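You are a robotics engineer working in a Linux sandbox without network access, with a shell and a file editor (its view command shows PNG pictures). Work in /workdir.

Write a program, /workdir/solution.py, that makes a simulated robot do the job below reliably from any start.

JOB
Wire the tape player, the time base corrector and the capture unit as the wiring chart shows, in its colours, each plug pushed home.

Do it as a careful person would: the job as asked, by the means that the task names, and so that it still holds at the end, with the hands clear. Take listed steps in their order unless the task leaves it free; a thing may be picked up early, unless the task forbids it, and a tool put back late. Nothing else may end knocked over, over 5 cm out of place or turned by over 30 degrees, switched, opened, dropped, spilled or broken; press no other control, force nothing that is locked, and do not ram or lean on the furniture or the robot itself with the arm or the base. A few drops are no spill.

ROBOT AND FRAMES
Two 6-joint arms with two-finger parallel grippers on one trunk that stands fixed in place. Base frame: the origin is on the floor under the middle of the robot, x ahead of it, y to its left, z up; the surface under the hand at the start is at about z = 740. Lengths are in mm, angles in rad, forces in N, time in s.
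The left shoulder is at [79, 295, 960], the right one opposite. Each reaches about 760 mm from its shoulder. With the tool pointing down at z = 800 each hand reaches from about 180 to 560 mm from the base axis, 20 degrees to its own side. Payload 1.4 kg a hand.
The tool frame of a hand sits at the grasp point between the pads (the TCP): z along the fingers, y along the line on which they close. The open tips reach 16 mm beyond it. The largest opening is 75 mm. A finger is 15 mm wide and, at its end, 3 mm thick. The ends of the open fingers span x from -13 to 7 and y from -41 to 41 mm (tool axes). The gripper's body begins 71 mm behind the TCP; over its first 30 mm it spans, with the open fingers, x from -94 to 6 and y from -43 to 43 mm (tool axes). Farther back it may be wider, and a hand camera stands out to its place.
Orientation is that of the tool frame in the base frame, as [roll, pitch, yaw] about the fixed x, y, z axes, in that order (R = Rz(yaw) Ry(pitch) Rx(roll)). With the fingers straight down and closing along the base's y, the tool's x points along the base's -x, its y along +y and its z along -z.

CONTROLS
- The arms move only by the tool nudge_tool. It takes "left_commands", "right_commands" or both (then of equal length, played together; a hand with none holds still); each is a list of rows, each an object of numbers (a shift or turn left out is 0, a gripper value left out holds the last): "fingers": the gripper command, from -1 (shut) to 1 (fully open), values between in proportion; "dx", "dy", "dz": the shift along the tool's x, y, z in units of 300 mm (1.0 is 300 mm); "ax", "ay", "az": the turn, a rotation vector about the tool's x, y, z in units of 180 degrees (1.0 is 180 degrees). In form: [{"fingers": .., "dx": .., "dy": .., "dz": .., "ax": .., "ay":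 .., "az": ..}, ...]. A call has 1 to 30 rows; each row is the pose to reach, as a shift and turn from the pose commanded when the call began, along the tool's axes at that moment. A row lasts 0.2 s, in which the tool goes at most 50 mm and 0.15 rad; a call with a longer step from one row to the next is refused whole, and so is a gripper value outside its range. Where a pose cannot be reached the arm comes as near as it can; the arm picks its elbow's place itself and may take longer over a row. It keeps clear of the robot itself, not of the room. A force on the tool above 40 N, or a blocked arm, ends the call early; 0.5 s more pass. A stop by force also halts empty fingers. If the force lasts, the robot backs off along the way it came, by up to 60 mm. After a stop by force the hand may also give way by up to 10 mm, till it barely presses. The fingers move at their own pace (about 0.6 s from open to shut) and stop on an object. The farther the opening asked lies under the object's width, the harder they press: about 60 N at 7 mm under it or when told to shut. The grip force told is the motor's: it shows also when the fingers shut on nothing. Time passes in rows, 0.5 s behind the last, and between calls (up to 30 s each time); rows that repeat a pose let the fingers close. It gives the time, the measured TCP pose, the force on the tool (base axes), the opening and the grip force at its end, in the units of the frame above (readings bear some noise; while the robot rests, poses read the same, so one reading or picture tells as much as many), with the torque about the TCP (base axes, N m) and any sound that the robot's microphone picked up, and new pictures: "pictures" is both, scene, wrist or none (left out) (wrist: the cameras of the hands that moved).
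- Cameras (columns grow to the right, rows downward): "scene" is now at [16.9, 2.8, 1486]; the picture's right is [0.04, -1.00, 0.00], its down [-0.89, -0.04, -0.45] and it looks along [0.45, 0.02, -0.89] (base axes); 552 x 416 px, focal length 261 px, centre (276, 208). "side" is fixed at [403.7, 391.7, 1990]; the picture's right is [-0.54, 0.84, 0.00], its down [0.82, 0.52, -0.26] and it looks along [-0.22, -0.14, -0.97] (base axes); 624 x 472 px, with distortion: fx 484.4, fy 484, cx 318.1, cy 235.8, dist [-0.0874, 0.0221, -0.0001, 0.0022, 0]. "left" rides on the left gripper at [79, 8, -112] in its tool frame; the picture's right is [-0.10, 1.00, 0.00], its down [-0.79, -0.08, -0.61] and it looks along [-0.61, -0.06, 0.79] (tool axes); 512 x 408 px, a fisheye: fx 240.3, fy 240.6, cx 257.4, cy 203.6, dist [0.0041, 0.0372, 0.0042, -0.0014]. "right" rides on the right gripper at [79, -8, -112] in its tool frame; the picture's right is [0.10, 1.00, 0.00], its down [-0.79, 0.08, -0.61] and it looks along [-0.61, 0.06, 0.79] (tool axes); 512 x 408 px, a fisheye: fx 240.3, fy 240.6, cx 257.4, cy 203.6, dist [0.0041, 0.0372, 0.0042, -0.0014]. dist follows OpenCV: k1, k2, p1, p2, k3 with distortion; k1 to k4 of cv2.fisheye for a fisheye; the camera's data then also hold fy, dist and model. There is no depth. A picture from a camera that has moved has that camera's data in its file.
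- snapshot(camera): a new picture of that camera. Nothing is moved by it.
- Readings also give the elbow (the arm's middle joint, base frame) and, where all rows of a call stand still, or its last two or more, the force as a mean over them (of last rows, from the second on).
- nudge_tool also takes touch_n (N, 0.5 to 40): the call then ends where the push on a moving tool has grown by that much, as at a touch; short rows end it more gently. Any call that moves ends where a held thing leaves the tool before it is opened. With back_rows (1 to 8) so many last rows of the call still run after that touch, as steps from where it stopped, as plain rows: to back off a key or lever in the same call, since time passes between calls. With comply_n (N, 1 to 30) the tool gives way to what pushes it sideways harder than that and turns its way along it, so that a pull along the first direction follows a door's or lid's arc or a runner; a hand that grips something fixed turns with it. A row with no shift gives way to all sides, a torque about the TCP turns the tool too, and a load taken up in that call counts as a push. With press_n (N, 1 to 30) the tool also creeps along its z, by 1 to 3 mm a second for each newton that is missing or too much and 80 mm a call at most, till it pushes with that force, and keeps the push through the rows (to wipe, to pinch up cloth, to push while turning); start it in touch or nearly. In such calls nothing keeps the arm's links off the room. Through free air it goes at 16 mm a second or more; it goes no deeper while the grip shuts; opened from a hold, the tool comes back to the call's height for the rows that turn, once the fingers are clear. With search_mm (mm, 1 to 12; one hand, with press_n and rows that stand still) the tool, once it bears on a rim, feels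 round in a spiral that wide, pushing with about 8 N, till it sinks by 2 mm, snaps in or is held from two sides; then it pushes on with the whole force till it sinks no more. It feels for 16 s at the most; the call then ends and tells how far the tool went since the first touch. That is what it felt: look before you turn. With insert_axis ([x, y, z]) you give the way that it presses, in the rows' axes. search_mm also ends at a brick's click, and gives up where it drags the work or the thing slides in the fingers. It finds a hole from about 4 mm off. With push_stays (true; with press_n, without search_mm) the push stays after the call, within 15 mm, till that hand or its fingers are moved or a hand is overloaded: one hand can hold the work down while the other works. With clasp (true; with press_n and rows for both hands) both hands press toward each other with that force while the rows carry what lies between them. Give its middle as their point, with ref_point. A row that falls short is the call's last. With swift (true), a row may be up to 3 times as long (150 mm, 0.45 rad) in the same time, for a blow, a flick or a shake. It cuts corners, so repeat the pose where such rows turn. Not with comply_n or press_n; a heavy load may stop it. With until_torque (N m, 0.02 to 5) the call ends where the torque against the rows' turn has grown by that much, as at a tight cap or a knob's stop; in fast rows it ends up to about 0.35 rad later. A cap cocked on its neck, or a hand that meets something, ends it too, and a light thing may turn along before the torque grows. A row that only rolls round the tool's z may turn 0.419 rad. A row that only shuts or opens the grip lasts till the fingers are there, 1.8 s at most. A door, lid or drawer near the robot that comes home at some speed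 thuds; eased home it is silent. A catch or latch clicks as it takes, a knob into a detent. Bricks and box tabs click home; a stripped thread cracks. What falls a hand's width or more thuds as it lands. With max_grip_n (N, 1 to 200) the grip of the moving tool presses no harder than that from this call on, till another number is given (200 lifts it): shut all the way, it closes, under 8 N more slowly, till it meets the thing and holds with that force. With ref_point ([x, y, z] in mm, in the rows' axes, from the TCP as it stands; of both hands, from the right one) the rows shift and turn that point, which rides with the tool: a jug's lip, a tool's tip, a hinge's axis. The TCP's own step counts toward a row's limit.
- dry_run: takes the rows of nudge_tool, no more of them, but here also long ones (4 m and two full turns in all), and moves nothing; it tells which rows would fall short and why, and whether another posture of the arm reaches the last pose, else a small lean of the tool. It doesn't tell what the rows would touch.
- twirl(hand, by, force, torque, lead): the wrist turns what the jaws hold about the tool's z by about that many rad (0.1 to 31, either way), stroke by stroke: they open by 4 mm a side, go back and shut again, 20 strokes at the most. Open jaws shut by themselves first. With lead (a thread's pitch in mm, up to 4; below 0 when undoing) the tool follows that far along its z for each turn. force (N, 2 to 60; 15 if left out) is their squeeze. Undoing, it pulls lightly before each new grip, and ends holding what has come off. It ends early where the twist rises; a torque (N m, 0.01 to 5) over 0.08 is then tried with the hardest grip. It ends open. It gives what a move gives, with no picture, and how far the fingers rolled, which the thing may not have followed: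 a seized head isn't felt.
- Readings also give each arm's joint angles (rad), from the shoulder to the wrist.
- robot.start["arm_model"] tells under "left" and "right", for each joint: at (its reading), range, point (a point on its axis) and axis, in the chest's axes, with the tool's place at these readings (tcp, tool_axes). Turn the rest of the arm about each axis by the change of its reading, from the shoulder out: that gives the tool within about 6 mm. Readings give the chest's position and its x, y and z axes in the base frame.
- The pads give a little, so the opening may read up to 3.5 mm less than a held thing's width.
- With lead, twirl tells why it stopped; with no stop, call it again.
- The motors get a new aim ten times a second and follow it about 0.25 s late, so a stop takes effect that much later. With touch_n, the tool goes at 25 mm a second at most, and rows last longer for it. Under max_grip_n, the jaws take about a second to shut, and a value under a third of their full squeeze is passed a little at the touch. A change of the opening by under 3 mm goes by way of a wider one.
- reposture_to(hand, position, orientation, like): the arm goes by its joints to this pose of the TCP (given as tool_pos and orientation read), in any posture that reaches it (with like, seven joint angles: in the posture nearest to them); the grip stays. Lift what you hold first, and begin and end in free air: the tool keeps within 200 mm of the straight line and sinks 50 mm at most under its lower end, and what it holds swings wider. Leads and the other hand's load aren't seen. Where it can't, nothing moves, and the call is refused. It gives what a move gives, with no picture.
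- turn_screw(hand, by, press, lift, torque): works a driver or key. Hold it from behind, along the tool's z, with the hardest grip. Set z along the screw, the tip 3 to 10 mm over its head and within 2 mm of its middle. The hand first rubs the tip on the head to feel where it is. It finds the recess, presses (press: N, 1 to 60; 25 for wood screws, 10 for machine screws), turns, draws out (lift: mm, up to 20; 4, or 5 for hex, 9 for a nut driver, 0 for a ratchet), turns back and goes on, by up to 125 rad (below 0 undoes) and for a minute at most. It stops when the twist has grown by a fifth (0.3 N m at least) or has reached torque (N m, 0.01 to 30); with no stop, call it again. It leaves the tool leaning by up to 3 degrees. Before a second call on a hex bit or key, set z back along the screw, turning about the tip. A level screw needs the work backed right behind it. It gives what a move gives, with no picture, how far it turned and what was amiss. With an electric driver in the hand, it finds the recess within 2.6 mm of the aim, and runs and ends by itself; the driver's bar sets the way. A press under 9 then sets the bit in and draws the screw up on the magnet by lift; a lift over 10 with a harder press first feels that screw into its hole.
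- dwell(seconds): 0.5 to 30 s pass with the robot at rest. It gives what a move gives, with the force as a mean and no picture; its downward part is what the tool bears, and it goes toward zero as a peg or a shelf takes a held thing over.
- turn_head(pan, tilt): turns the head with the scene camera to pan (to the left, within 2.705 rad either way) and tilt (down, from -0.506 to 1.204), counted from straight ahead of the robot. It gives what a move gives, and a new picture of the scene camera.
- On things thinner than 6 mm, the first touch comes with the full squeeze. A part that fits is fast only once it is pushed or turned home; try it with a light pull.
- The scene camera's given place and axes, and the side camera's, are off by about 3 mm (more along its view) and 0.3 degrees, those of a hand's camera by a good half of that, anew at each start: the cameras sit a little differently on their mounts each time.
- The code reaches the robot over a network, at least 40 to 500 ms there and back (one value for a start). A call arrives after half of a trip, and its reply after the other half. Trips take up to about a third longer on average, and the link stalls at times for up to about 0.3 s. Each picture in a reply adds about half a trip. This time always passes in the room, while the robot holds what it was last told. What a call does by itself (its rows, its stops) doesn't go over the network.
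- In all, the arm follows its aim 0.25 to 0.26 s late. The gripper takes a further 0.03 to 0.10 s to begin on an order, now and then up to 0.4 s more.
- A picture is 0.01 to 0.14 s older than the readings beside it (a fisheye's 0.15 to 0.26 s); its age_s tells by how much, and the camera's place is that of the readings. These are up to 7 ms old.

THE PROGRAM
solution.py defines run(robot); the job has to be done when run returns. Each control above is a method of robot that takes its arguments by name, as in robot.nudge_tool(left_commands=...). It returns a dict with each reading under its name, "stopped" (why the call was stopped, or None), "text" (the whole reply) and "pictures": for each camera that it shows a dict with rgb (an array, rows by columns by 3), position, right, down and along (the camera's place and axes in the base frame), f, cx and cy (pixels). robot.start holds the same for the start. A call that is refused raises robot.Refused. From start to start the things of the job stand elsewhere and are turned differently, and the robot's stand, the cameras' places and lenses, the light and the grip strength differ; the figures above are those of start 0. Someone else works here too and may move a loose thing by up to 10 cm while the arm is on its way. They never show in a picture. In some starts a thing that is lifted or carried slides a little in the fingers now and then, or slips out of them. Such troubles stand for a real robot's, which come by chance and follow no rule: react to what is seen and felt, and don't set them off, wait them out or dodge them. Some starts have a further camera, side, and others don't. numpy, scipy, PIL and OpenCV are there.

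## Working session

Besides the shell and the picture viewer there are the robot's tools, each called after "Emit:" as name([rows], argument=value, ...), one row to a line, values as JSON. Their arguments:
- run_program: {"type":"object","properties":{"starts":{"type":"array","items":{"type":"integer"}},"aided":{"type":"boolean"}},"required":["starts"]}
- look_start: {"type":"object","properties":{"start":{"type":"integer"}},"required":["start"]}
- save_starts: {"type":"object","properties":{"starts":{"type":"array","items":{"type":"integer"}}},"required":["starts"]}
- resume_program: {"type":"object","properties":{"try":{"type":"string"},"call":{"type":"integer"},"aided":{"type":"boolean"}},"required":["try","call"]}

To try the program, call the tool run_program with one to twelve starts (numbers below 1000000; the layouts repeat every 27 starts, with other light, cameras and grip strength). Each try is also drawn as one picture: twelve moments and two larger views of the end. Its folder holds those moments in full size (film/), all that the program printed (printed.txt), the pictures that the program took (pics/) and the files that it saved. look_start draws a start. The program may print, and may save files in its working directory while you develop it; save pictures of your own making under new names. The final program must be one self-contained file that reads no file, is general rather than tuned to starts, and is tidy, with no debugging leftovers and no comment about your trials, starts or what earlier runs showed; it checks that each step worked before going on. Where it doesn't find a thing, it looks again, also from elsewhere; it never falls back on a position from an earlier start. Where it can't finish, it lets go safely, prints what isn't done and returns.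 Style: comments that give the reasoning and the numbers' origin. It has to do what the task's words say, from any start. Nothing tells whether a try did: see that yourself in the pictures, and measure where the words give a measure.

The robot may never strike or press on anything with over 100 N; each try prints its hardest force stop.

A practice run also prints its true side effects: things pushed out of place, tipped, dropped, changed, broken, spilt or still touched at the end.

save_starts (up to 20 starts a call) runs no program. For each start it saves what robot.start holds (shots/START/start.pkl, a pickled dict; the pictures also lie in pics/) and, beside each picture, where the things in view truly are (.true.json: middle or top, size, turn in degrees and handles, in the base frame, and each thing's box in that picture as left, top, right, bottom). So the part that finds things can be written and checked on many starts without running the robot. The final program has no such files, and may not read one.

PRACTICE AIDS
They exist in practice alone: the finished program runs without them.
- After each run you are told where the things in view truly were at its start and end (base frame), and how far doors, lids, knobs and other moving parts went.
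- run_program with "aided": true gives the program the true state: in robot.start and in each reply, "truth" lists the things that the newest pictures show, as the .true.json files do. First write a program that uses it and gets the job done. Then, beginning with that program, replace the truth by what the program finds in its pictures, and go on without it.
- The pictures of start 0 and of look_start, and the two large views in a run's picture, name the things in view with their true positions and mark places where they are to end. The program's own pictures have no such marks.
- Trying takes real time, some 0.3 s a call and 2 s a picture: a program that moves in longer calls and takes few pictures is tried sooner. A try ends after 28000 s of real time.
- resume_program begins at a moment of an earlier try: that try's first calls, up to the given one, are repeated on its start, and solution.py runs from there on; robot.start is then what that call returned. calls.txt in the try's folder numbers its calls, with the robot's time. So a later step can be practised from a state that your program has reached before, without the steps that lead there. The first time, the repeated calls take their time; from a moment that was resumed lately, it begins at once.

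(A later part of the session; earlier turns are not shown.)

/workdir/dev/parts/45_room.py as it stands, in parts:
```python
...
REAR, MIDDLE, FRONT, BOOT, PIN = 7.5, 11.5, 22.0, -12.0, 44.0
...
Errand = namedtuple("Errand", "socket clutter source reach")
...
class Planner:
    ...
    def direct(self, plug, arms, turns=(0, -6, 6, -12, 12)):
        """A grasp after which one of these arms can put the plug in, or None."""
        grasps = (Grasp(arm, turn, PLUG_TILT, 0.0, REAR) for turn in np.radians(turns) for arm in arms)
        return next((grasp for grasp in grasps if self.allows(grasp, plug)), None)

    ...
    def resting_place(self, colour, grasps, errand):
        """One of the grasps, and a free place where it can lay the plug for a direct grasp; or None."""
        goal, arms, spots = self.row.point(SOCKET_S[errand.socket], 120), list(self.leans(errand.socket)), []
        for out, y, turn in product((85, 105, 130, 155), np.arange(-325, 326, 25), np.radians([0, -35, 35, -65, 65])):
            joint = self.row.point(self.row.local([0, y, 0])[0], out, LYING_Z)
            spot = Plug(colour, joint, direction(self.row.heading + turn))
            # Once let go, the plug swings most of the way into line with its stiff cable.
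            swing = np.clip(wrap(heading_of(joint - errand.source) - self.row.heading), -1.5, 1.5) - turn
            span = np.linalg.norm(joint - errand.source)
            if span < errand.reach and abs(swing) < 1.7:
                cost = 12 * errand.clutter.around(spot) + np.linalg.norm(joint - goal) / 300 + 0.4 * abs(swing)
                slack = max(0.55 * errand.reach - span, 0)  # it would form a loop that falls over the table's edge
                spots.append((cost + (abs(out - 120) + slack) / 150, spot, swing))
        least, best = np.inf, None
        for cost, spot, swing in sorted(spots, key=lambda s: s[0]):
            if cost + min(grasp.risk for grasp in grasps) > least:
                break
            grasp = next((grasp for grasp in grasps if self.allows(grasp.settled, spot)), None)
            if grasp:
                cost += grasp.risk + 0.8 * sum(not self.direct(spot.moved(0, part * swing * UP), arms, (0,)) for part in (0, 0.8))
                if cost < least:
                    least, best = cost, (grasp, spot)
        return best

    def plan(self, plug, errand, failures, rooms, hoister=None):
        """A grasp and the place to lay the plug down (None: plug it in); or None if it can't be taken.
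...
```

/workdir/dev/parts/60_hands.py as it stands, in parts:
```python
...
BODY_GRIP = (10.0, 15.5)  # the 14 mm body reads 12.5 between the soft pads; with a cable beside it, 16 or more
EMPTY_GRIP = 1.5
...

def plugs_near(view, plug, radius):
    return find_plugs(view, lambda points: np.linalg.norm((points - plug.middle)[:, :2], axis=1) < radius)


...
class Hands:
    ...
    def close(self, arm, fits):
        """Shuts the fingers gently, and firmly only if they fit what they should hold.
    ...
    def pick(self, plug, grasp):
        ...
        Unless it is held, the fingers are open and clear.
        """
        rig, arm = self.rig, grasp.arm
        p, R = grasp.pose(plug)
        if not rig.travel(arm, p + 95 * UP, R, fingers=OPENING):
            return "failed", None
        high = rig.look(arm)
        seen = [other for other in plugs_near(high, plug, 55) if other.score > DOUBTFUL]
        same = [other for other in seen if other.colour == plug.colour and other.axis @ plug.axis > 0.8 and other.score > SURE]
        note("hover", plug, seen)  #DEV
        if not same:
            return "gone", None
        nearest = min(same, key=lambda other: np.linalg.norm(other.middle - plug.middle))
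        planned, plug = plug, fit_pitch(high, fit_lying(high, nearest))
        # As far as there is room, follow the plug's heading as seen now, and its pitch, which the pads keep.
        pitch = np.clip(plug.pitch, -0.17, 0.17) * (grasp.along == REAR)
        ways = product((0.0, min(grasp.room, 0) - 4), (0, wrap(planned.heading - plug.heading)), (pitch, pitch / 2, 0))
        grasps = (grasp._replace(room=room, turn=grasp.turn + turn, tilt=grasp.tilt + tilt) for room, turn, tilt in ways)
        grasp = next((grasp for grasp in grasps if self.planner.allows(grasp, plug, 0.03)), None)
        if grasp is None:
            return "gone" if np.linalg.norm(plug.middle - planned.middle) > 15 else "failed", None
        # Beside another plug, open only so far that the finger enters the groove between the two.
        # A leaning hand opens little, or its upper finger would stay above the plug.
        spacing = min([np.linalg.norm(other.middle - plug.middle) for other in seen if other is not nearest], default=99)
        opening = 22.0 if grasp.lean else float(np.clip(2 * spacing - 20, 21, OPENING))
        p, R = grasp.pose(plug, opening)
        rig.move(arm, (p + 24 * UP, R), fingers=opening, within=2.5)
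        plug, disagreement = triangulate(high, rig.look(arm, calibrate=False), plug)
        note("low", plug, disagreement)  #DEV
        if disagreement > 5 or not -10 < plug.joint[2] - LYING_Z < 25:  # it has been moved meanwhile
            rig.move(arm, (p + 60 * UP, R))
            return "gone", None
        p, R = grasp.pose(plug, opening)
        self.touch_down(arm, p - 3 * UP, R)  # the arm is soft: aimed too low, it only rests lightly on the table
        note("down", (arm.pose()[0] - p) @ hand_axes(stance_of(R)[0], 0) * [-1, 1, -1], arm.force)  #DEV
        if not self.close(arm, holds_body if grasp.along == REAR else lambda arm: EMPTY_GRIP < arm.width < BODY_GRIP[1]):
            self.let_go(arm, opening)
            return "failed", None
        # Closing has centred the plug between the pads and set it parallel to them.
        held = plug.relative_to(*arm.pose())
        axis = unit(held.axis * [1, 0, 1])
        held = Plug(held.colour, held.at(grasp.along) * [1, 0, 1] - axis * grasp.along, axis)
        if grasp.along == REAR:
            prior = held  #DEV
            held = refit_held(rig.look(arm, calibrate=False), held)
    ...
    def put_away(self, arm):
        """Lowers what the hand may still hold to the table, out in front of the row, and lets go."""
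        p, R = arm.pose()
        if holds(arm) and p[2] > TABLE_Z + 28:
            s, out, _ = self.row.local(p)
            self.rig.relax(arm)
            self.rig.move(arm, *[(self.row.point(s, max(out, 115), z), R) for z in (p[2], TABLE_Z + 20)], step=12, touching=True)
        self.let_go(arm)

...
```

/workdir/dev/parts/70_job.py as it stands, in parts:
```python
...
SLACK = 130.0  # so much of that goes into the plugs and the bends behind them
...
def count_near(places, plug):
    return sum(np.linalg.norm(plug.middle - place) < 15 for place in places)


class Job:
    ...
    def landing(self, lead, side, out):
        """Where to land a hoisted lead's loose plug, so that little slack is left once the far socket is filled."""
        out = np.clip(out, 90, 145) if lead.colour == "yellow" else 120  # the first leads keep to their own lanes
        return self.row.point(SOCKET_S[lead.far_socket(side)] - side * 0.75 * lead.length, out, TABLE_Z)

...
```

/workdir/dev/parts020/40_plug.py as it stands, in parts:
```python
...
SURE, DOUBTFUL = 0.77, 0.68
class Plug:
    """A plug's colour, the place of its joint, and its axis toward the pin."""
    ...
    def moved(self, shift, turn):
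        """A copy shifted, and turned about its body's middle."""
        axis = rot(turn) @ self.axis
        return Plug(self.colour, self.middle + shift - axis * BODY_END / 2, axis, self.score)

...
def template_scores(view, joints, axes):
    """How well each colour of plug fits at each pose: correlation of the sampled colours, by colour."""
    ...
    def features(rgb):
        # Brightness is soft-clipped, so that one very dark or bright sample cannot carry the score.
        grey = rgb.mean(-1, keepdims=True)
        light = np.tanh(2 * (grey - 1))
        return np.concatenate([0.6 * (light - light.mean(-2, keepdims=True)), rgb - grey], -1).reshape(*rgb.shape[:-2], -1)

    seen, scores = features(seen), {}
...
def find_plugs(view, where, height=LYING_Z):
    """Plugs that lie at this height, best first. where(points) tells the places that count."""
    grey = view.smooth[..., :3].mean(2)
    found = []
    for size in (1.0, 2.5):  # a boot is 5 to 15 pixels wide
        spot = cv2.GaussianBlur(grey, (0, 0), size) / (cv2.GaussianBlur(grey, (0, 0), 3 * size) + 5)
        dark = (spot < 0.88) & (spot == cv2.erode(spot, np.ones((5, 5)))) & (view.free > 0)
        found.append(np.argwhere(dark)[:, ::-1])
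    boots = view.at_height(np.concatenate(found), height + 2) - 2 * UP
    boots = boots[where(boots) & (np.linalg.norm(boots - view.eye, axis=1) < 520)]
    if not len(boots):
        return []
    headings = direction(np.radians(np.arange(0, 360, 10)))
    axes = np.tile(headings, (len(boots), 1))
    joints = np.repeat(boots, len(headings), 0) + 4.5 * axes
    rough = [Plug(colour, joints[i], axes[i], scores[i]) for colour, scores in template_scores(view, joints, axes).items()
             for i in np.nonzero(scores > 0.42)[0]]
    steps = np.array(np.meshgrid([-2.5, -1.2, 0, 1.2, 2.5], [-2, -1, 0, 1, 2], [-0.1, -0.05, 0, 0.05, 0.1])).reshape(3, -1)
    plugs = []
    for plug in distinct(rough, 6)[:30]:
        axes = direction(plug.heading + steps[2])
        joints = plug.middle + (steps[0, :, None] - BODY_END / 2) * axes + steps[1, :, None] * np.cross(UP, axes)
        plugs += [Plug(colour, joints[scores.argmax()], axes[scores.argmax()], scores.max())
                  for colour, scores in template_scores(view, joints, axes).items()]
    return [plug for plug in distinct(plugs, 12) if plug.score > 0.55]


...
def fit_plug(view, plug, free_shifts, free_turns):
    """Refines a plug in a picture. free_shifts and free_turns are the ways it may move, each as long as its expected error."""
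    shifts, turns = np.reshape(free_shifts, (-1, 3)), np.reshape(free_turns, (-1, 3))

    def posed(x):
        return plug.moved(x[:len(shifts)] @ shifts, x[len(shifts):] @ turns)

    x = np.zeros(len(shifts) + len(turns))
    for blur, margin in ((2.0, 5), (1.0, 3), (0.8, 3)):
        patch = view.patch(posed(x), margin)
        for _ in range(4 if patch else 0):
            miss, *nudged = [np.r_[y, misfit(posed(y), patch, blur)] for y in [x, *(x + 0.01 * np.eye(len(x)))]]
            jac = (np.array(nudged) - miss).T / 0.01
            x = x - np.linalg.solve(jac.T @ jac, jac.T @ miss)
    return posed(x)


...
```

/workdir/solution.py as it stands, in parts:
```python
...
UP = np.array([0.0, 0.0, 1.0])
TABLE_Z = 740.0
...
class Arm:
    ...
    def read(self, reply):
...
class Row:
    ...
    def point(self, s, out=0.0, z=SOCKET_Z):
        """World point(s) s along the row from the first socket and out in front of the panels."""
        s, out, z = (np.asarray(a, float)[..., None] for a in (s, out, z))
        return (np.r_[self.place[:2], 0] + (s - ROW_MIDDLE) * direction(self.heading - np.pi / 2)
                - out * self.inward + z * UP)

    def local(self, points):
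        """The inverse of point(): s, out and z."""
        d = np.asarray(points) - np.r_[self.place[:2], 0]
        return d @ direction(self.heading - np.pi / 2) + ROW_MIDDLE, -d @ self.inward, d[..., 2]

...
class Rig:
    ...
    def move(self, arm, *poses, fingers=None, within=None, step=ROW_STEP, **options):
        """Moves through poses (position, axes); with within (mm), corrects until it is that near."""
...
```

```bash
cd /workdir; sed -n 1350,1770p solution.py
```

```text
        stages = [(*self.pose(*place), force) for place, force in stages]
        self.rig.push(self.arm, stages, self.row.point(SOCKET_S[self.socket]))

    def press(self, step, *forces):
        """Presses straight on, aiming step (mm) deeper; gives how far the tip went."""
        before = self.tip()
        self.push([(before - [0, step, 0], force * self.row.inward) for force in forces])
        return before[1] - self.tip()[1]

    def land(self, right, up):
        """Sets the tip lightly on the panel; gives whether the plug is still in the fingers."""
        rig, arm = self.rig, self.arm
        for gap, within in ((20, None), (6, 2.5)):
            rig.move(arm, self.pose(right, gap, up), within=within)
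            if not holds_body(arm):
                return False
            self.held = refit_held(rig.look(arm), self.held)
        rig.move(arm, self.pose(right, -3, up), touching=True)
        for _ in range(3):  # a push that meets nothing carries the soft wrist some 4 mm a newton
            if self.press(0.6, 1, 2) < 3.5:
                break
        return holds_body(arm)

    def rub(self, right, up):
        """Three widening turns, 3 mm out, at 4 N. The tip sticks unless it is also pushed along its way."""
        gap, across, stages = self.tip()[1], direction(self.row.heading - np.pi / 2), []
        for k in range(26):
            cos, sin, part = np.cos(k * np.pi / 4), np.sin(k * np.pi / 4), min(1, (k + 2) / 22)
            place = right + 3 * part * cos, gap, up + 4 * self.FLEX_UP + 3 * part * sin
            stages.append((place, 4 * self.row.inward + 1.4 * (1 + part) * (cos * UP - sin * across)))
        self.push(stages)

    def square(self):
        """With the pin in the hole, a tip that seems too high or low shows that the plug's pitch was misjudged.

        That jams a long pin; a short one goes in all the same.
        """
        error = self.tip()[2] + self.FLEX_UP * self.arm.force @ self.row.inward
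        if abs(error) > 2.5 and self.held.length > PIN:
            plug = self.held.carried_to(*self.arm.pose())
            self.held = Plug(plug.colour, plug.joint, plug.tip - error * UP - plug.joint).relative_to(*self.arm.pose())

    def drive(self, panel=-np.inf):
        """Pushes ever harder while the plug doesn't advance; gives whether it snapped in (that takes 12 to 18 N)."""
        force = 6
        for _ in range(16):
            if self.snapped or force > 21 or self.astray or not holds_body(self.arm):
                break
            if self.press(3, force) < 1.5:
                force += 3
                if self.true_gap() < panel - 4:
                    self.square()
        if self.snapped and holds_body(self.arm):
            self.press(1, np.clip(force + 3, 15, 21))  # the catch takes a millimetre or two short of the stop
        return self.snapped

    def withdraw(self):
        """Pulls the plug straight out; gives whether it came."""
        for force in (4, 7, 10, 13, 16, 16, 16):
            if self.true_gap() < 3:
                self.press(-6, -force)
        self.rig.relax(self.arm)
        return self.true_gap() > 0

    def run(self, high):
        """Gives "home", "partly" (it sticks in the socket), "missed" or "lost"."""
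        rig, arm = self.rig, self.arm
        if rig.travel(arm, *self.pose(0, 40, 12), held=self.held, high=high) and holds_body(arm):
            self.held = refit_held(rig.look(arm), self.held)
        else:
            return "lost"
        for right, up in self.AIMS:
            if not self.land(right, up):
                return "lost"
            if self.astray:
                break
            panel = self.true_gap()
            self.rub(right, up)
            if self.drive(max(panel, -3)):
                return "home"
            if not holds_body(arm):
                return "lost"
            rig.relax(arm)
            if self.true_gap() < panel - 12:  # a long pin is well in, and the fingertips have met the panel
                return "partly"
            rig.move(arm, self.pose(right, self.tip()[1] + 20, up), touching=True)
            if self.true_gap() < panel - 3:  # it withstands a light pull
                return "partly"
            if self.astray or panel < -10:  # so far back in the fingers, the plug lets them meet the panel first
                break
        return "missed"


# ---------------------------------------------------------------- the job

# The wiring chart: each lead's colour and its sockets from left to right. The short leads go
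# first, for the long ones will lie across them. Then the half of the table where the lead is looked for first,
# which also tells the two yellow leads apart.
WIRING = [("yellow", "player VIDEO OUT", "corrector VIDEO IN", "left"),
          ("yellow", "corrector VIDEO OUT", "capture VIDEO IN", "right"),
          ("red", "player R OUT", "capture R IN", "right"),
          ("white", "player L OUT", "capture L IN", "left")]
LENGTHS = {"yellow": 460.0, "red": 712.0, "white": 712.0}  # of a hanging lead, from the fingers to its lower tip
SLACK = 130.0  # so much of that goes into the plugs and the bends behind them
SOCKET_NAMES = [s[0] for s in SOCKETS]

# A plug's next move: its grasp, its socket, the spot where it is laid down on the way (None:
# it goes straight in), and where its lead's other plug is landed (None: the lead isn't hoisted).
Move = namedtuple("Move", "plug grasp spot socket landing")


class Lead:
    """A lead, and what is known of how it lies."""

    def __init__(self, colour, left, right, side):
        self.colour, self.length, self.sockets = colour, LENGTHS[colour], [SOCKET_NAMES.index(n) for n in (left, right)]
        self.side = SIDES[side]  # where its trailing plug lies
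        self.leading = self.trailing = None  # places of the plug that goes in first, and of the other
        self.failed, self.refuted = [], []  # places where a grasp failed, and where a plug turned out to be none

    def far_socket(self, side):
        """The socket to fill first, so that the lead is drawn out along the table and its other plug lies free."""
        return self.sockets[side > 0]

    def distance(self, place):
        return min(np.linalg.norm((place - end)[:2]) for end in (self.leading, self.trailing) if end is not None)


def count_near(places, plug):
    return sum(np.linalg.norm(plug.middle - place) < 15 for place in places)


class Job:
    """Keeps track of the leads and decides what to do next."""

    def __init__(self, robot):
        self.rig = Rig(robot)
        self.row, self.planner = self.rig.row, Planner(self.rig)
        self.hands = Hands(self.rig, self.planner)
        self.leads = [Lead(*line) for line in WIRING]
        self.home = set()  # the sockets whose plug has snapped in

    def park(self, arm):
        """High and to its own side: above the chart and out of the other arm's way."""
        p = np.array([230, 400 * arm.sign, 1045])
        for _ in range(2):
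            if np.linalg.norm(arm.pose()[0] - p) > 60:
                self.rig.travel(arm, p, hand_axes(0, 0))

    def use(self, arm):
        for other in self.rig.arms.values():
            if other is not arm:
                self.park(other)

    def calibrate(self, arm):
        """Looks at the row with this hand until it is recognised."""
        self.use(arm)
        for x, y, z, tilt in ((340, 120, 910, 33), (330, 0, 900, 33), (330, 220, 920, 30), (300, 60, 960, 15)):
            self.rig.move(arm, (np.array([x, y * arm.sign, z]), hand_axes(0, np.radians(tilt))))
            if self.rig.look(arm, search=True).marks >= 6:
                return True
        return False

    def look_from(self, p, tilt):
        """A picture from near p, by the arm on that side, with the hand square to the row."""
        arm = self.rig.arms["left" if p[1] > 0 else "right"]
        self.use(arm)
        R, outline = hand_axes(self.row.heading, tilt), hand_outline(75)
        for _ in range(30):
            if clearance(self.row, p, R, outline) > 15 and arm.reaches(p, R, 0.05):
                break
            p = p + 15 * unit([320, 100 * arm.sign, 920] - p)
        self.rig.travel(arm, p, R, fingers=75)
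        return self.rig.look(arm)

    def survey(self, place):
        """A picture of the table round a place, which it has just short of the fingertips."""
        return self.look_from(np.r_[np.clip(place[0] - 10, 240, 460), place[1], 900], 0.0)

    def anchors(self, lead):
        return [socket for socket in lead.sockets if socket in self.row.plugged]

    def loose_plugs(self, view, lead):
        """The plugs of a lead that a picture shows lying on the table, best first."""
        seated = view.pixels(self.row.point(SOCKET_S[list(self.row.plugged)], SEATED + 4))

        def counts(points):
            apart = np.linalg.norm(view.pixels(points)[:, None] - seated, axis=2).min(1, initial=99)
            return on_open_table(self.row, points) & (apart > 8)

        twins = [twin for twin in self.leads if twin.colour == lead.colour and len(self.anchors(twin)) < 2]
        return [plug for plug in find_plugs(view, counts)
                if plug.colour == lead.colour and plug.score > DOUBTFUL and on_open_table(self.row, plug.at(COLLAR_END))
                and min(twins, key=lambda twin: twin.distance(plug.middle)) is lead]

    def sightings(self, lead):
        """Yields a lead's loose plugs with the picture that shows them, looking from ever more places."""
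        anchored = bool(self.anchors(lead))
        near = SOCKET_S[lead.far_socket(-lead.side)]
        ways = [(-60, 210), (100, 150), (-120, 70), (250, 130), (0, 30), (200, 220), (400, 130), (550, 130)]
        places = [self.row.point(near + lead.side * way, out) for way, out in ways[:4 if anchored else None]]
        doubtful = []
        for place in [lead.leading] * (lead.leading is not None and not anchored) + [lead.trailing] + places:
            view = self.survey(place)
            plugs = self.loose_plugs(view, lead)
            sure = [plug for plug in plugs if plug.score > SURE + 0.03 and count_near(lead.refuted, plug) < 2]
            if sure:
                yield [fit_lying(view, plug) for plug in sure[:3]], view
            doubtful += [(plug, view) for plug in plugs if plug not in sure and not count_near(lead.refuted, plug)]
        if len(lead.refuted) < (1 if anchored else 4):
            for plug, view in sorted(doubtful, key=lambda d: -d[0].score):
                yield [fit_lying(view, plug)], view  # the hand looks again from close by before it takes anything

    def landing(self, lead, side, out):
        """Where to land a hoisted lead's loose plug, so that little slack is left once the far socket is filled."""
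        out = np.clip(out, 90, 145) if lead.colour == "yellow" else 120  # the first leads keep to their own lanes
        return self.row.point(SOCKET_S[lead.far_socket(side)] - side * 0.75 * lead.length, out, TABLE_Z)

    def plan_for(self, lead, plug, clutter, rooms):
        """The Move that takes this plug of a lead on, or None."""
        failures, anchors = count_near(lead.failed, plug), self.anchors(lead)
        s, out, _ = self.row.local(plug.middle)
        socket, source, ways = lead.far_socket(lead.side), lead.trailing, [(None, None)]
        if failures > 2:
            return None
        if anchors:
            socket, source = sum(lead.sockets) - anchors[0], self.row.point(SOCKET_S[anchors[0]], 60)
        elif lead.leading is None or lead.distance(plug.middle) < np.linalg.norm((plug.middle - lead.leading)[:2]):
            source = self.landing(lead, lead.side, out)
            ways = [(arm, source) for arm in self.planner.arms
                    if arm.sign * plug.middle[1] > -40 and hoisting_pose(arm, source, lead.length)] + ways
        for hoister, landing in ways:
            plan = self.planner.plan(plug, Errand(socket, clutter, source, lead.length - SLACK), failures, rooms, hoister)
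            if plan:
                return Move(plug, *plan, socket, landing)
        return None

    def choose(self, lead):
        """Looks for the lead's loose plugs, and gives the best Move for one of them, or None."""
        anchored, rooms = bool(self.anchors(lead)), (6.0, -2.0)

        def cost(move):
            plug, grasp, _, _, landing = move
            if anchored or lead.leading is not None:  # go on with the plug last handled
                return np.linalg.norm(plug.middle - (lead.trailing if anchored else lead.leading))
            # With the inner plug ahead, the lead's own curve turns both plugs toward the panels.
            return grasp.risk + count_near(lead.failed, plug) + 2 * (landing is None) + self.row.local(plug.middle)[1] / 40

        cramped = []
        for plugs, view in self.sightings(lead):
            clutter = Clutter(view)
            if anchored:
                plugs = [min(plugs, key=lambda plug: np.linalg.norm(plug.middle - lead.trailing))]
            moves = [self.plan_for(lead, plug, clutter, rooms) for plug in plugs[:2]]
            if any(moves):
                move = min(filter(None, moves), key=cost)
                s = self.row.local(move.plug.middle)[0]
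                if move.spot and abs(SOCKET_S[move.socket] - s) > 200:  # a better spot may lie beyond this picture
                    clutter.add(self.survey(self.row.point(0.3 * s + 0.7 * SOCKET_S[move.socket], 130)))
                    move = self.plan_for(lead, move.plug, clutter, rooms) or move
                return move
            cramped += [(plug, clutter) for plug in plugs if not anchored]
        # The hand's outline is drawn some 5 mm too large. Use that up only if there is no other way.
        return next(filter(None, (self.plan_for(lead, plug, clutter, [-9.0]) for plug, clutter in cramped[:4])), None)

    def deliver(self, lead, grasp, held, spot, socket, landing):
        """Takes the held plug to its socket, or to a spot on the way there."""
        arm, loose = grasp.arm, not self.anchors(lead)
        lead.failed, lead.refuted = [], []
        top = None if landing is None else hoisting_pose(arm, landing, lead.length)
        if top:
            self.hands.hoist(arm, held, *top)
            lead.trailing = landing + 45 * unit(self.row.point(SOCKET_S[socket], 120, TABLE_Z) - landing)
        if spot is not None:
            place = self.hands.lay_down(grasp, held, spot, high=loose).middle
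        else:
            outcome = self.hands.plug_in(arm, held, socket, high=loose)
            place = arm.pose()[0]
            self.record(socket, outcome)
            if outcome == "partly":
                self.secure([socket])
        if loose:
            lead.leading = place
        else:
            lead.trailing = place

    def advance(self, lead):
        """Tries to move a loose plug of the lead on; gives False if there is none that a hand can take."""
        move = self.choose(lead)
        if not move:
            return False
        plug, grasp, spot, socket, landing = move
        self.use(grasp.arm)
        outcome, held = self.hands.pick(plug, grasp)
        if outcome == "held":
            self.deliver(lead, grasp, held, spot, socket, landing)
        else:
            (lead.failed if outcome == "failed" else lead.refuted).append(plug.middle)
        return True

    def retrieve(self, lead):
        """Gets back a plug that hangs over the table's edge or lies out of reach, by hoisting the lead by its other end."""
        for anchor, side in product(self.anchors(lead), (lead.side, -lead.side)):
            landing, socket = self.landing(lead, side, 120), lead.far_socket(side)
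            for arm in self.planner.leans(anchor):
                grasp, spot = Grasp(arm, 0.0, PLUG_TILT, 0.0, REAR), None
                if not hoisting_pose(arm, landing, lead.length):
                    continue
                if arm not in self.planner.leans(socket):
                    clutter = Clutter(self.survey(self.row.point(ROW_MIDDLE, 130)))
                    plan = self.planner.resting_place(lead.colour, [grasp], Errand(socket, clutter, landing, lead.length - SLACK))
                    if not plan:
                        continue
                    spot = plan[1]
                self.use(arm)
                held = self.hands.unplug(arm, anchor)
                if held:
                    self.record(anchor, "missed")
                    lead.side = side
                    self.deliver(lead, grasp, held, spot, socket, landing)
                else:
                    self.secure([anchor])
                return True
        return False

    def connect(self, lead):
        """Plugs in both ends of a lead, as far as that can be done in a dozen moves."""
        retrievals = 0
        for _ in range(12):
            if len(self.anchors(lead)) == 2:
                break
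            if not self.advance(lead):
                retrievals += 1
                if retrievals > 2 or not self.retrieve(lead):
                    break

    def record(self, socket, outcome):
        """Notes whether a socket's plug is "home", "partly" in, or not there."""
        self.home.discard(socket)
        self.row.plugged.discard(socket)
        if outcome in ("home", "partly"):
            self.row.plugged.add(socket)
        if outcome == "home":
            self.home.add(socket)
        for lead in self.leads:
            if socket in lead.sockets and len(self.anchors(lead)) == 1:
                lead.side = 1 if self.anchors(lead)[0] == lead.sockets[1] else -1
                if socket not in self.row.plugged:
                    lead.trailing = self.row.point(SOCKET_S[socket], 90)

    def inspect(self, sockets):
        """How far (mm) the plug in each of these neighbouring sockets stands short of home; None where there is none."""
        view = self.look_from(self.row.point(SOCKET_S[sockets].mean(), 35, 875), np.radians(15))
        plugged, self.row.plugged = self.row.plugged, set()
        rings = [s for s, z in self.row.match_marks(view, 3)[0] if z == SOCKET_Z]
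        self.row.plugged, found = plugged, {}
        for socket in sockets:
            colour = SOCKETS[socket][1]
            joints = self.row.point(SOCKET_S[socket], SEATED + np.arange(-3, PINS[colour][0]))
            scores = template_scores(view, joints, np.tile(self.row.inward, (len(joints), 1)))[colour]
            # The long pin is hidden, so every plug is drawn with the short one.
            plug = fit_plug(view, Plug("yellow", joints[scores.argmax()], self.row.inward),
                            [2 * self.row.inward, np.cross(UP, self.row.inward)], [])
            empty = SOCKET_S[socket] in rings and scores.max() < 0.5
            found[socket] = None if empty else self.row.local(plug.joint)[1] - SEATED
        return found

    def secure(self, sockets):
        """Looks at the plugs in neighbouring sockets, and pushes on any that hasn't snapped in or stands out."""
        for attempt in range(3):
            loose = []
            for socket, short in self.inspect(sockets).items():
                if short is None:
                    self.record(socket, "missed")
                elif socket not in self.home or short > 0.6:  # a seated plug is seen 1.5 mm too deep, give or take 0.6
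                    self.record(socket, "partly")
                    loose.append((socket, short))
            for socket, short in loose if attempt < 2 else []:
                arm = next(iter(self.planner.leans(socket)))
                self.use(arm)
                self.record(socket, self.hands.push_home(arm, socket, short))
            sockets = [socket for socket, _ in loose if socket in self.row.plugged]
            if not sockets:
                break

    def wire(self):
        """Connects all leads, checks all plugs, and repeats that while it still helps."""
        if not all(self.calibrate(self.rig.arms[side]) for side in ("right", "left")):
            return
        for lead in self.leads:
            lead.trailing = self.row.point(ROW_MIDDLE - 260 * lead.side, 130)
        for _ in range(3):  # what one lead hinders may work once the others are out of the way
            before = set(self.home)
            for lead in self.leads:
                self.connect(lead)
            for group in ([0, 1], [3, 4], [5, 6], [7, 8]):
                if self.row.plugged & set(group):
                    self.secure([socket for socket in group if socket in self.row.plugged])
            if len(self.home) == 2 * len(self.leads) or self.home == before:
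                break


def run(robot):
    job = Job(robot)
    try:
        job.wire()
    except Exception as error:  # such as a refused move; whatever it is, no plug may stay in the fingers
        print(f"Stopped early: {error!r}")
        for arm in job.rig.arms.values():
            if arm.width < OPENING:
                job.hands.put_away(arm)
    for arm in job.rig.arms.values():
        job.park(arm)
    missing = [SOCKET_NAMES[socket] for lead in job.leads for socket in lead.sockets if socket not in job.home]
    print("Not done: no plug is home in " + ", ".join(missing) + "." if missing else "All four leads are plugged home.")
```

```bash
cd /workdir/dev; cp -r parts parts021; python - <<'EOF'
import re
def sub(path, old, new):
    t = open(path).read()
    assert t.count(old) == 1, (path, old, t.count(old))
    open(path, "w").write(t.replace(old, new))

P="parts/40_plug.py"
sub(P, "        return np.concatenate([0.6 * (light - light.mean(-2, keepdims=True)), rgb - grey], -1).reshape(*rgb.shape[:-2], -1)\n",
       "        light = 0.6 * (light - light.mean(-2, keepdims=True))\n        return np.concatenate([light, rgb - grey], -1).reshape(*rgb.shape[:-2], -1)\n")
sub(P, "    rough = [Plug(colour, joints[i], axes[i], scores[i]) for colour, scores in template_scores(view, joints, axes).items()\n             for i in np.nonzero(scores > 0.42)[0]]\n",
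       "    rough = [Plug(colour, joints[i], axes[i], scores[i])\n             for colour, scores in template_scores(view, joints, axes).items() for i in np.nonzero(scores > 0.42)[0]]\n")
sub(P, "    steps = np.array(np.meshgrid([-2.5, -1.2, 0, 1.2, 2.5], [-2, -1, 0, 1, 2], [-0.1, -0.05, 0, 0.05, 0.1])).reshape(3, -1)\n",
       "    steps = np.meshgrid([-2.5, -1.2, 0, 1.2, 2.5], [-2, -1, 0, 1, 2], [-0.1, -0.05, 0, 0.05, 0.1])\n    steps = np.reshape(steps, (3, -1))  # along, across and turned\n")
sub(P, '    """Refines a plug in a picture. free_shifts and free_turns are the ways it may move, each as long as its expected error."""\n',
       '    """Refines a plug in a picture. The free shifts and turns are each as long as the error expected that way."""\n')
P="parts/45_room.py"
sub(P, "                cost += grasp.risk + 0.8 * sum(not self.direct(spot.moved(0, part * swing * UP), arms, (0,)) for part in (0, 0.8))\n",
       "                swung = [spot.moved(0, part * swing * UP) for part in (0, 0.8)]\n                cost += grasp.risk + 0.8 * sum(not self.direct(plug, arms, (0,)) for plug in swung)\n")
P="parts/60_hands.py"
sub(P, "        same = [other for other in seen if other.colour == plug.colour and other.axis @ plug.axis > 0.8 and other.score > SURE]\n",
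       "        same = [other for other in seen\n                if other.colour == plug.colour and other.axis @ plug.axis > 0.8 and other.score > SURE]\n")
sub(P, "        grasps = (grasp._replace(room=room, turn=grasp.turn + turn, tilt=grasp.tilt + tilt) for room, turn, tilt in ways)\n",
       "        grasps = (grasp._replace(room=room, turn=grasp.turn + turn, tilt=grasp.tilt + tilt)\n                  for room, turn, tilt in ways)\n")
sub(P, "        spacing = min([np.linalg.norm(other.middle - plug.middle) for other in seen if other is not nearest], default=99)\n",
       "        others = [other.middle for other in seen if other is not nearest]\n        spacing = min([np.linalg.norm(other - plug.middle) for other in others], default=99)\n")
sub(P, "        if not self.close(arm, holds_body if grasp.along == REAR else lambda arm: EMPTY_GRIP < arm.width < BODY_GRIP[1]):\n",
       "        if not self.close(arm, holds_body if grasp.along == REAR else holds_one_thing):\n")
sub(P, "def plugs_near(", "def holds_one_thing(arm):\n    return EMPTY_GRIP < arm.width < BODY_GRIP[1]\n\n\ndef plugs_near(")
sub(P, "            self.rig.move(arm, *[(self.row.point(s, max(out, 115), z), R) for z in (p[2], TABLE_Z + 20)], step=12, touching=True)\n",
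       "            way = [(self.row.point(s, max(out, 115), z), R) for z in (p[2], TABLE_Z + 20)]\n            self.rig.move(arm, *way, step=12, touching=True)\n")
P="parts/70_job.py"
sub(P, "        s, out, _ = self.row.local(plug.middle)\n", "")
sub(P, "            source = self.landing(lead, lead.side, out)\n", "            source = self.landing(lead, lead.side, self.row.local(plug.middle)[1])\n")
sub(P, "            plan = self.planner.plan(plug, Errand(socket, clutter, source, lead.length - SLACK), failures, rooms, hoister)\n",
       "            errand = Errand(socket, clutter, source, lead.length - SLACK)\n            plan = self.planner.plan(plug, errand, failures, rooms, hoister)\n")
sub(P, "            return grasp.risk + count_near(lead.failed, plug) + 2 * (landing is None) + self.row.local(plug.middle)[1] / 40\n",
       "            out = self.row.local(plug.middle)[1]\n            return grasp.risk + count_near(lead.failed, plug) + 2 * (landing is None) + out / 40\n")
sub(P, '        """Gets back a plug that hangs over the table\'s edge or lies out of reach, by hoisting the lead by its other end."""\n',
       '        """Gets back a plug that hangs off the table or lies out of reach, by hoisting the lead by its other end."""\n')
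sub(P, "                    plan = self.planner.resting_place(lead.colour, [grasp], Errand(socket, clutter, landing, lead.length - SLACK))\n",
       "                    errand = Errand(socket, clutter, landing, lead.length - SLACK)\n                    plan = self.planner.resting_place(lead.colour, [grasp], errand)\n")
sub(P, '        """How far (mm) the plug in each of these neighbouring sockets stands short of home; None where there is none."""\n',
       '        """How far (mm) the plug in each of these neighbouring sockets is short of home; None where there is none."""\n')
EOF
cat build.py; sed -n 76,90p parts/40_plug.py; python build.py --final; awk 'length>120 {print FNR": "length}' ../solution.py; grep -n -A3 "return shown, across" ../solution.py; python -m pyflakes ../solution.py 2>&1 | head; wc -l ../solution.py
```

```text
import sys,glob,os
# build.py [--final] [extra files...]: parts + extra -> solution.py ; also dev/sol.py (with DEV lines)
final='--final' in sys.argv; extra=[a for a in sys.argv[1:] if not a.startswith('--')]
src=''.join(open(f).read() for f in sorted(glob.glob('/workdir/dev/parts/*.py')))
if final:
    src=''.join(l for l in src.splitlines(True) if not l.rstrip().endswith('#DEV'))
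else:
    src=src+open('/workdir/dev/devlog.py').read()
    open('/workdir/dev/sol.py','w').write(src)
    src+=''.join(open(f).read() for f in extra)+'\nrun = logged(run)\n'
if '--lib' not in sys.argv: open('/workdir/solution.py','w').write(src)
                      * expit((b - along + run) * sin / soft))
            shown *= 1 - inside
            shown[material] += inside
        return shown, across

    def __repr__(self):  #DEV
        return f"<{self.colour} {self.joint.round(1)} h{np.degrees(self.heading):.1f} p{np.degrees(np.arcsin(self.axis[2])):.1f} s{self.score:.2f}>"  #DEV


def plug_template(colour):
    """Sample points (along, across, toward the camera) and the colours expected there."""
    body, table = PLUG_RGB[colour], (0.95, 0.95, 0.95)
    groups = [((-7, -5.5, -4, -2.5), (-1.5, -0.5, 0.5, 1.5), 3, BOOT_RGB),
              ((3, 7, 12, 17, 21), (-4, -1.5, 1.5, 4), 6, body),
              ((-17, -15, -13), (0,), 2, np.add(body, table) / 2),
583:        return shown, across
584-
585-
586-
python3.13: No module named pyflakes
1777 ../solution.py
```

```bash
cd /workdir/dev; python - <<'EOF'
P="parts/40_plug.py"
t=open(P).read()
old="        return shown, across\n\n    def __repr__"
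assert old in t
open(P,"w").write(t.replace(old,"        return shown, across\n    def __repr__"))
EOF
python build.py --lib; python build.py --final; cd ..; python -c "
import ast,builtins,sys
src=open('solution.py').read(); tree=ast.parse(src)
import symtable
st=symtable.symtable(src,'s','exec')
g={s.get_name() for s in st.get_symbols() if s.is_assigned() or s.is_imported() or s.is_namespace()}
def walk(t):
    for s in t.get_symbols():
        if s.is_global() and s.is_referenced() and s.get_name() not in g and not hasattr(builtins,s.get_name()): print('undefined',t.get_name(),s.get_name())
    for c in t.get_children(): walk(c)
walk(st); print('ok')
"; grep -n -i "DEV\b\|start [0-9]\|trial\|print(" solution.py; cat -s solution.py | wc -l; md5sum solution.py; cp solution.py dev/final022.py
```

```text
ok
331:    for x in (370, 410, 450, 495, 545, 600):  # trial distances, a tenth apart: the ring's size must fit
709:    trials = [pitched(*trial) for trial in product(np.radians(np.arange(-14, 23, 2)), (-2, -1, 0, 1, 2))]
710:    best = min(trials, key=lambda trial: np.linalg.norm(misfit(trial, patch, 1.0))) if patch else plug
1769:        print(f"Stopped early: {error!r}")
1776:    print("Not done: no plug is home in " + ", ".join(missing) + "." if missing else "All four leads are plugged home.")
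1724
2da2a65fb51915cc2de65982d1b86a3b  solution.py
```

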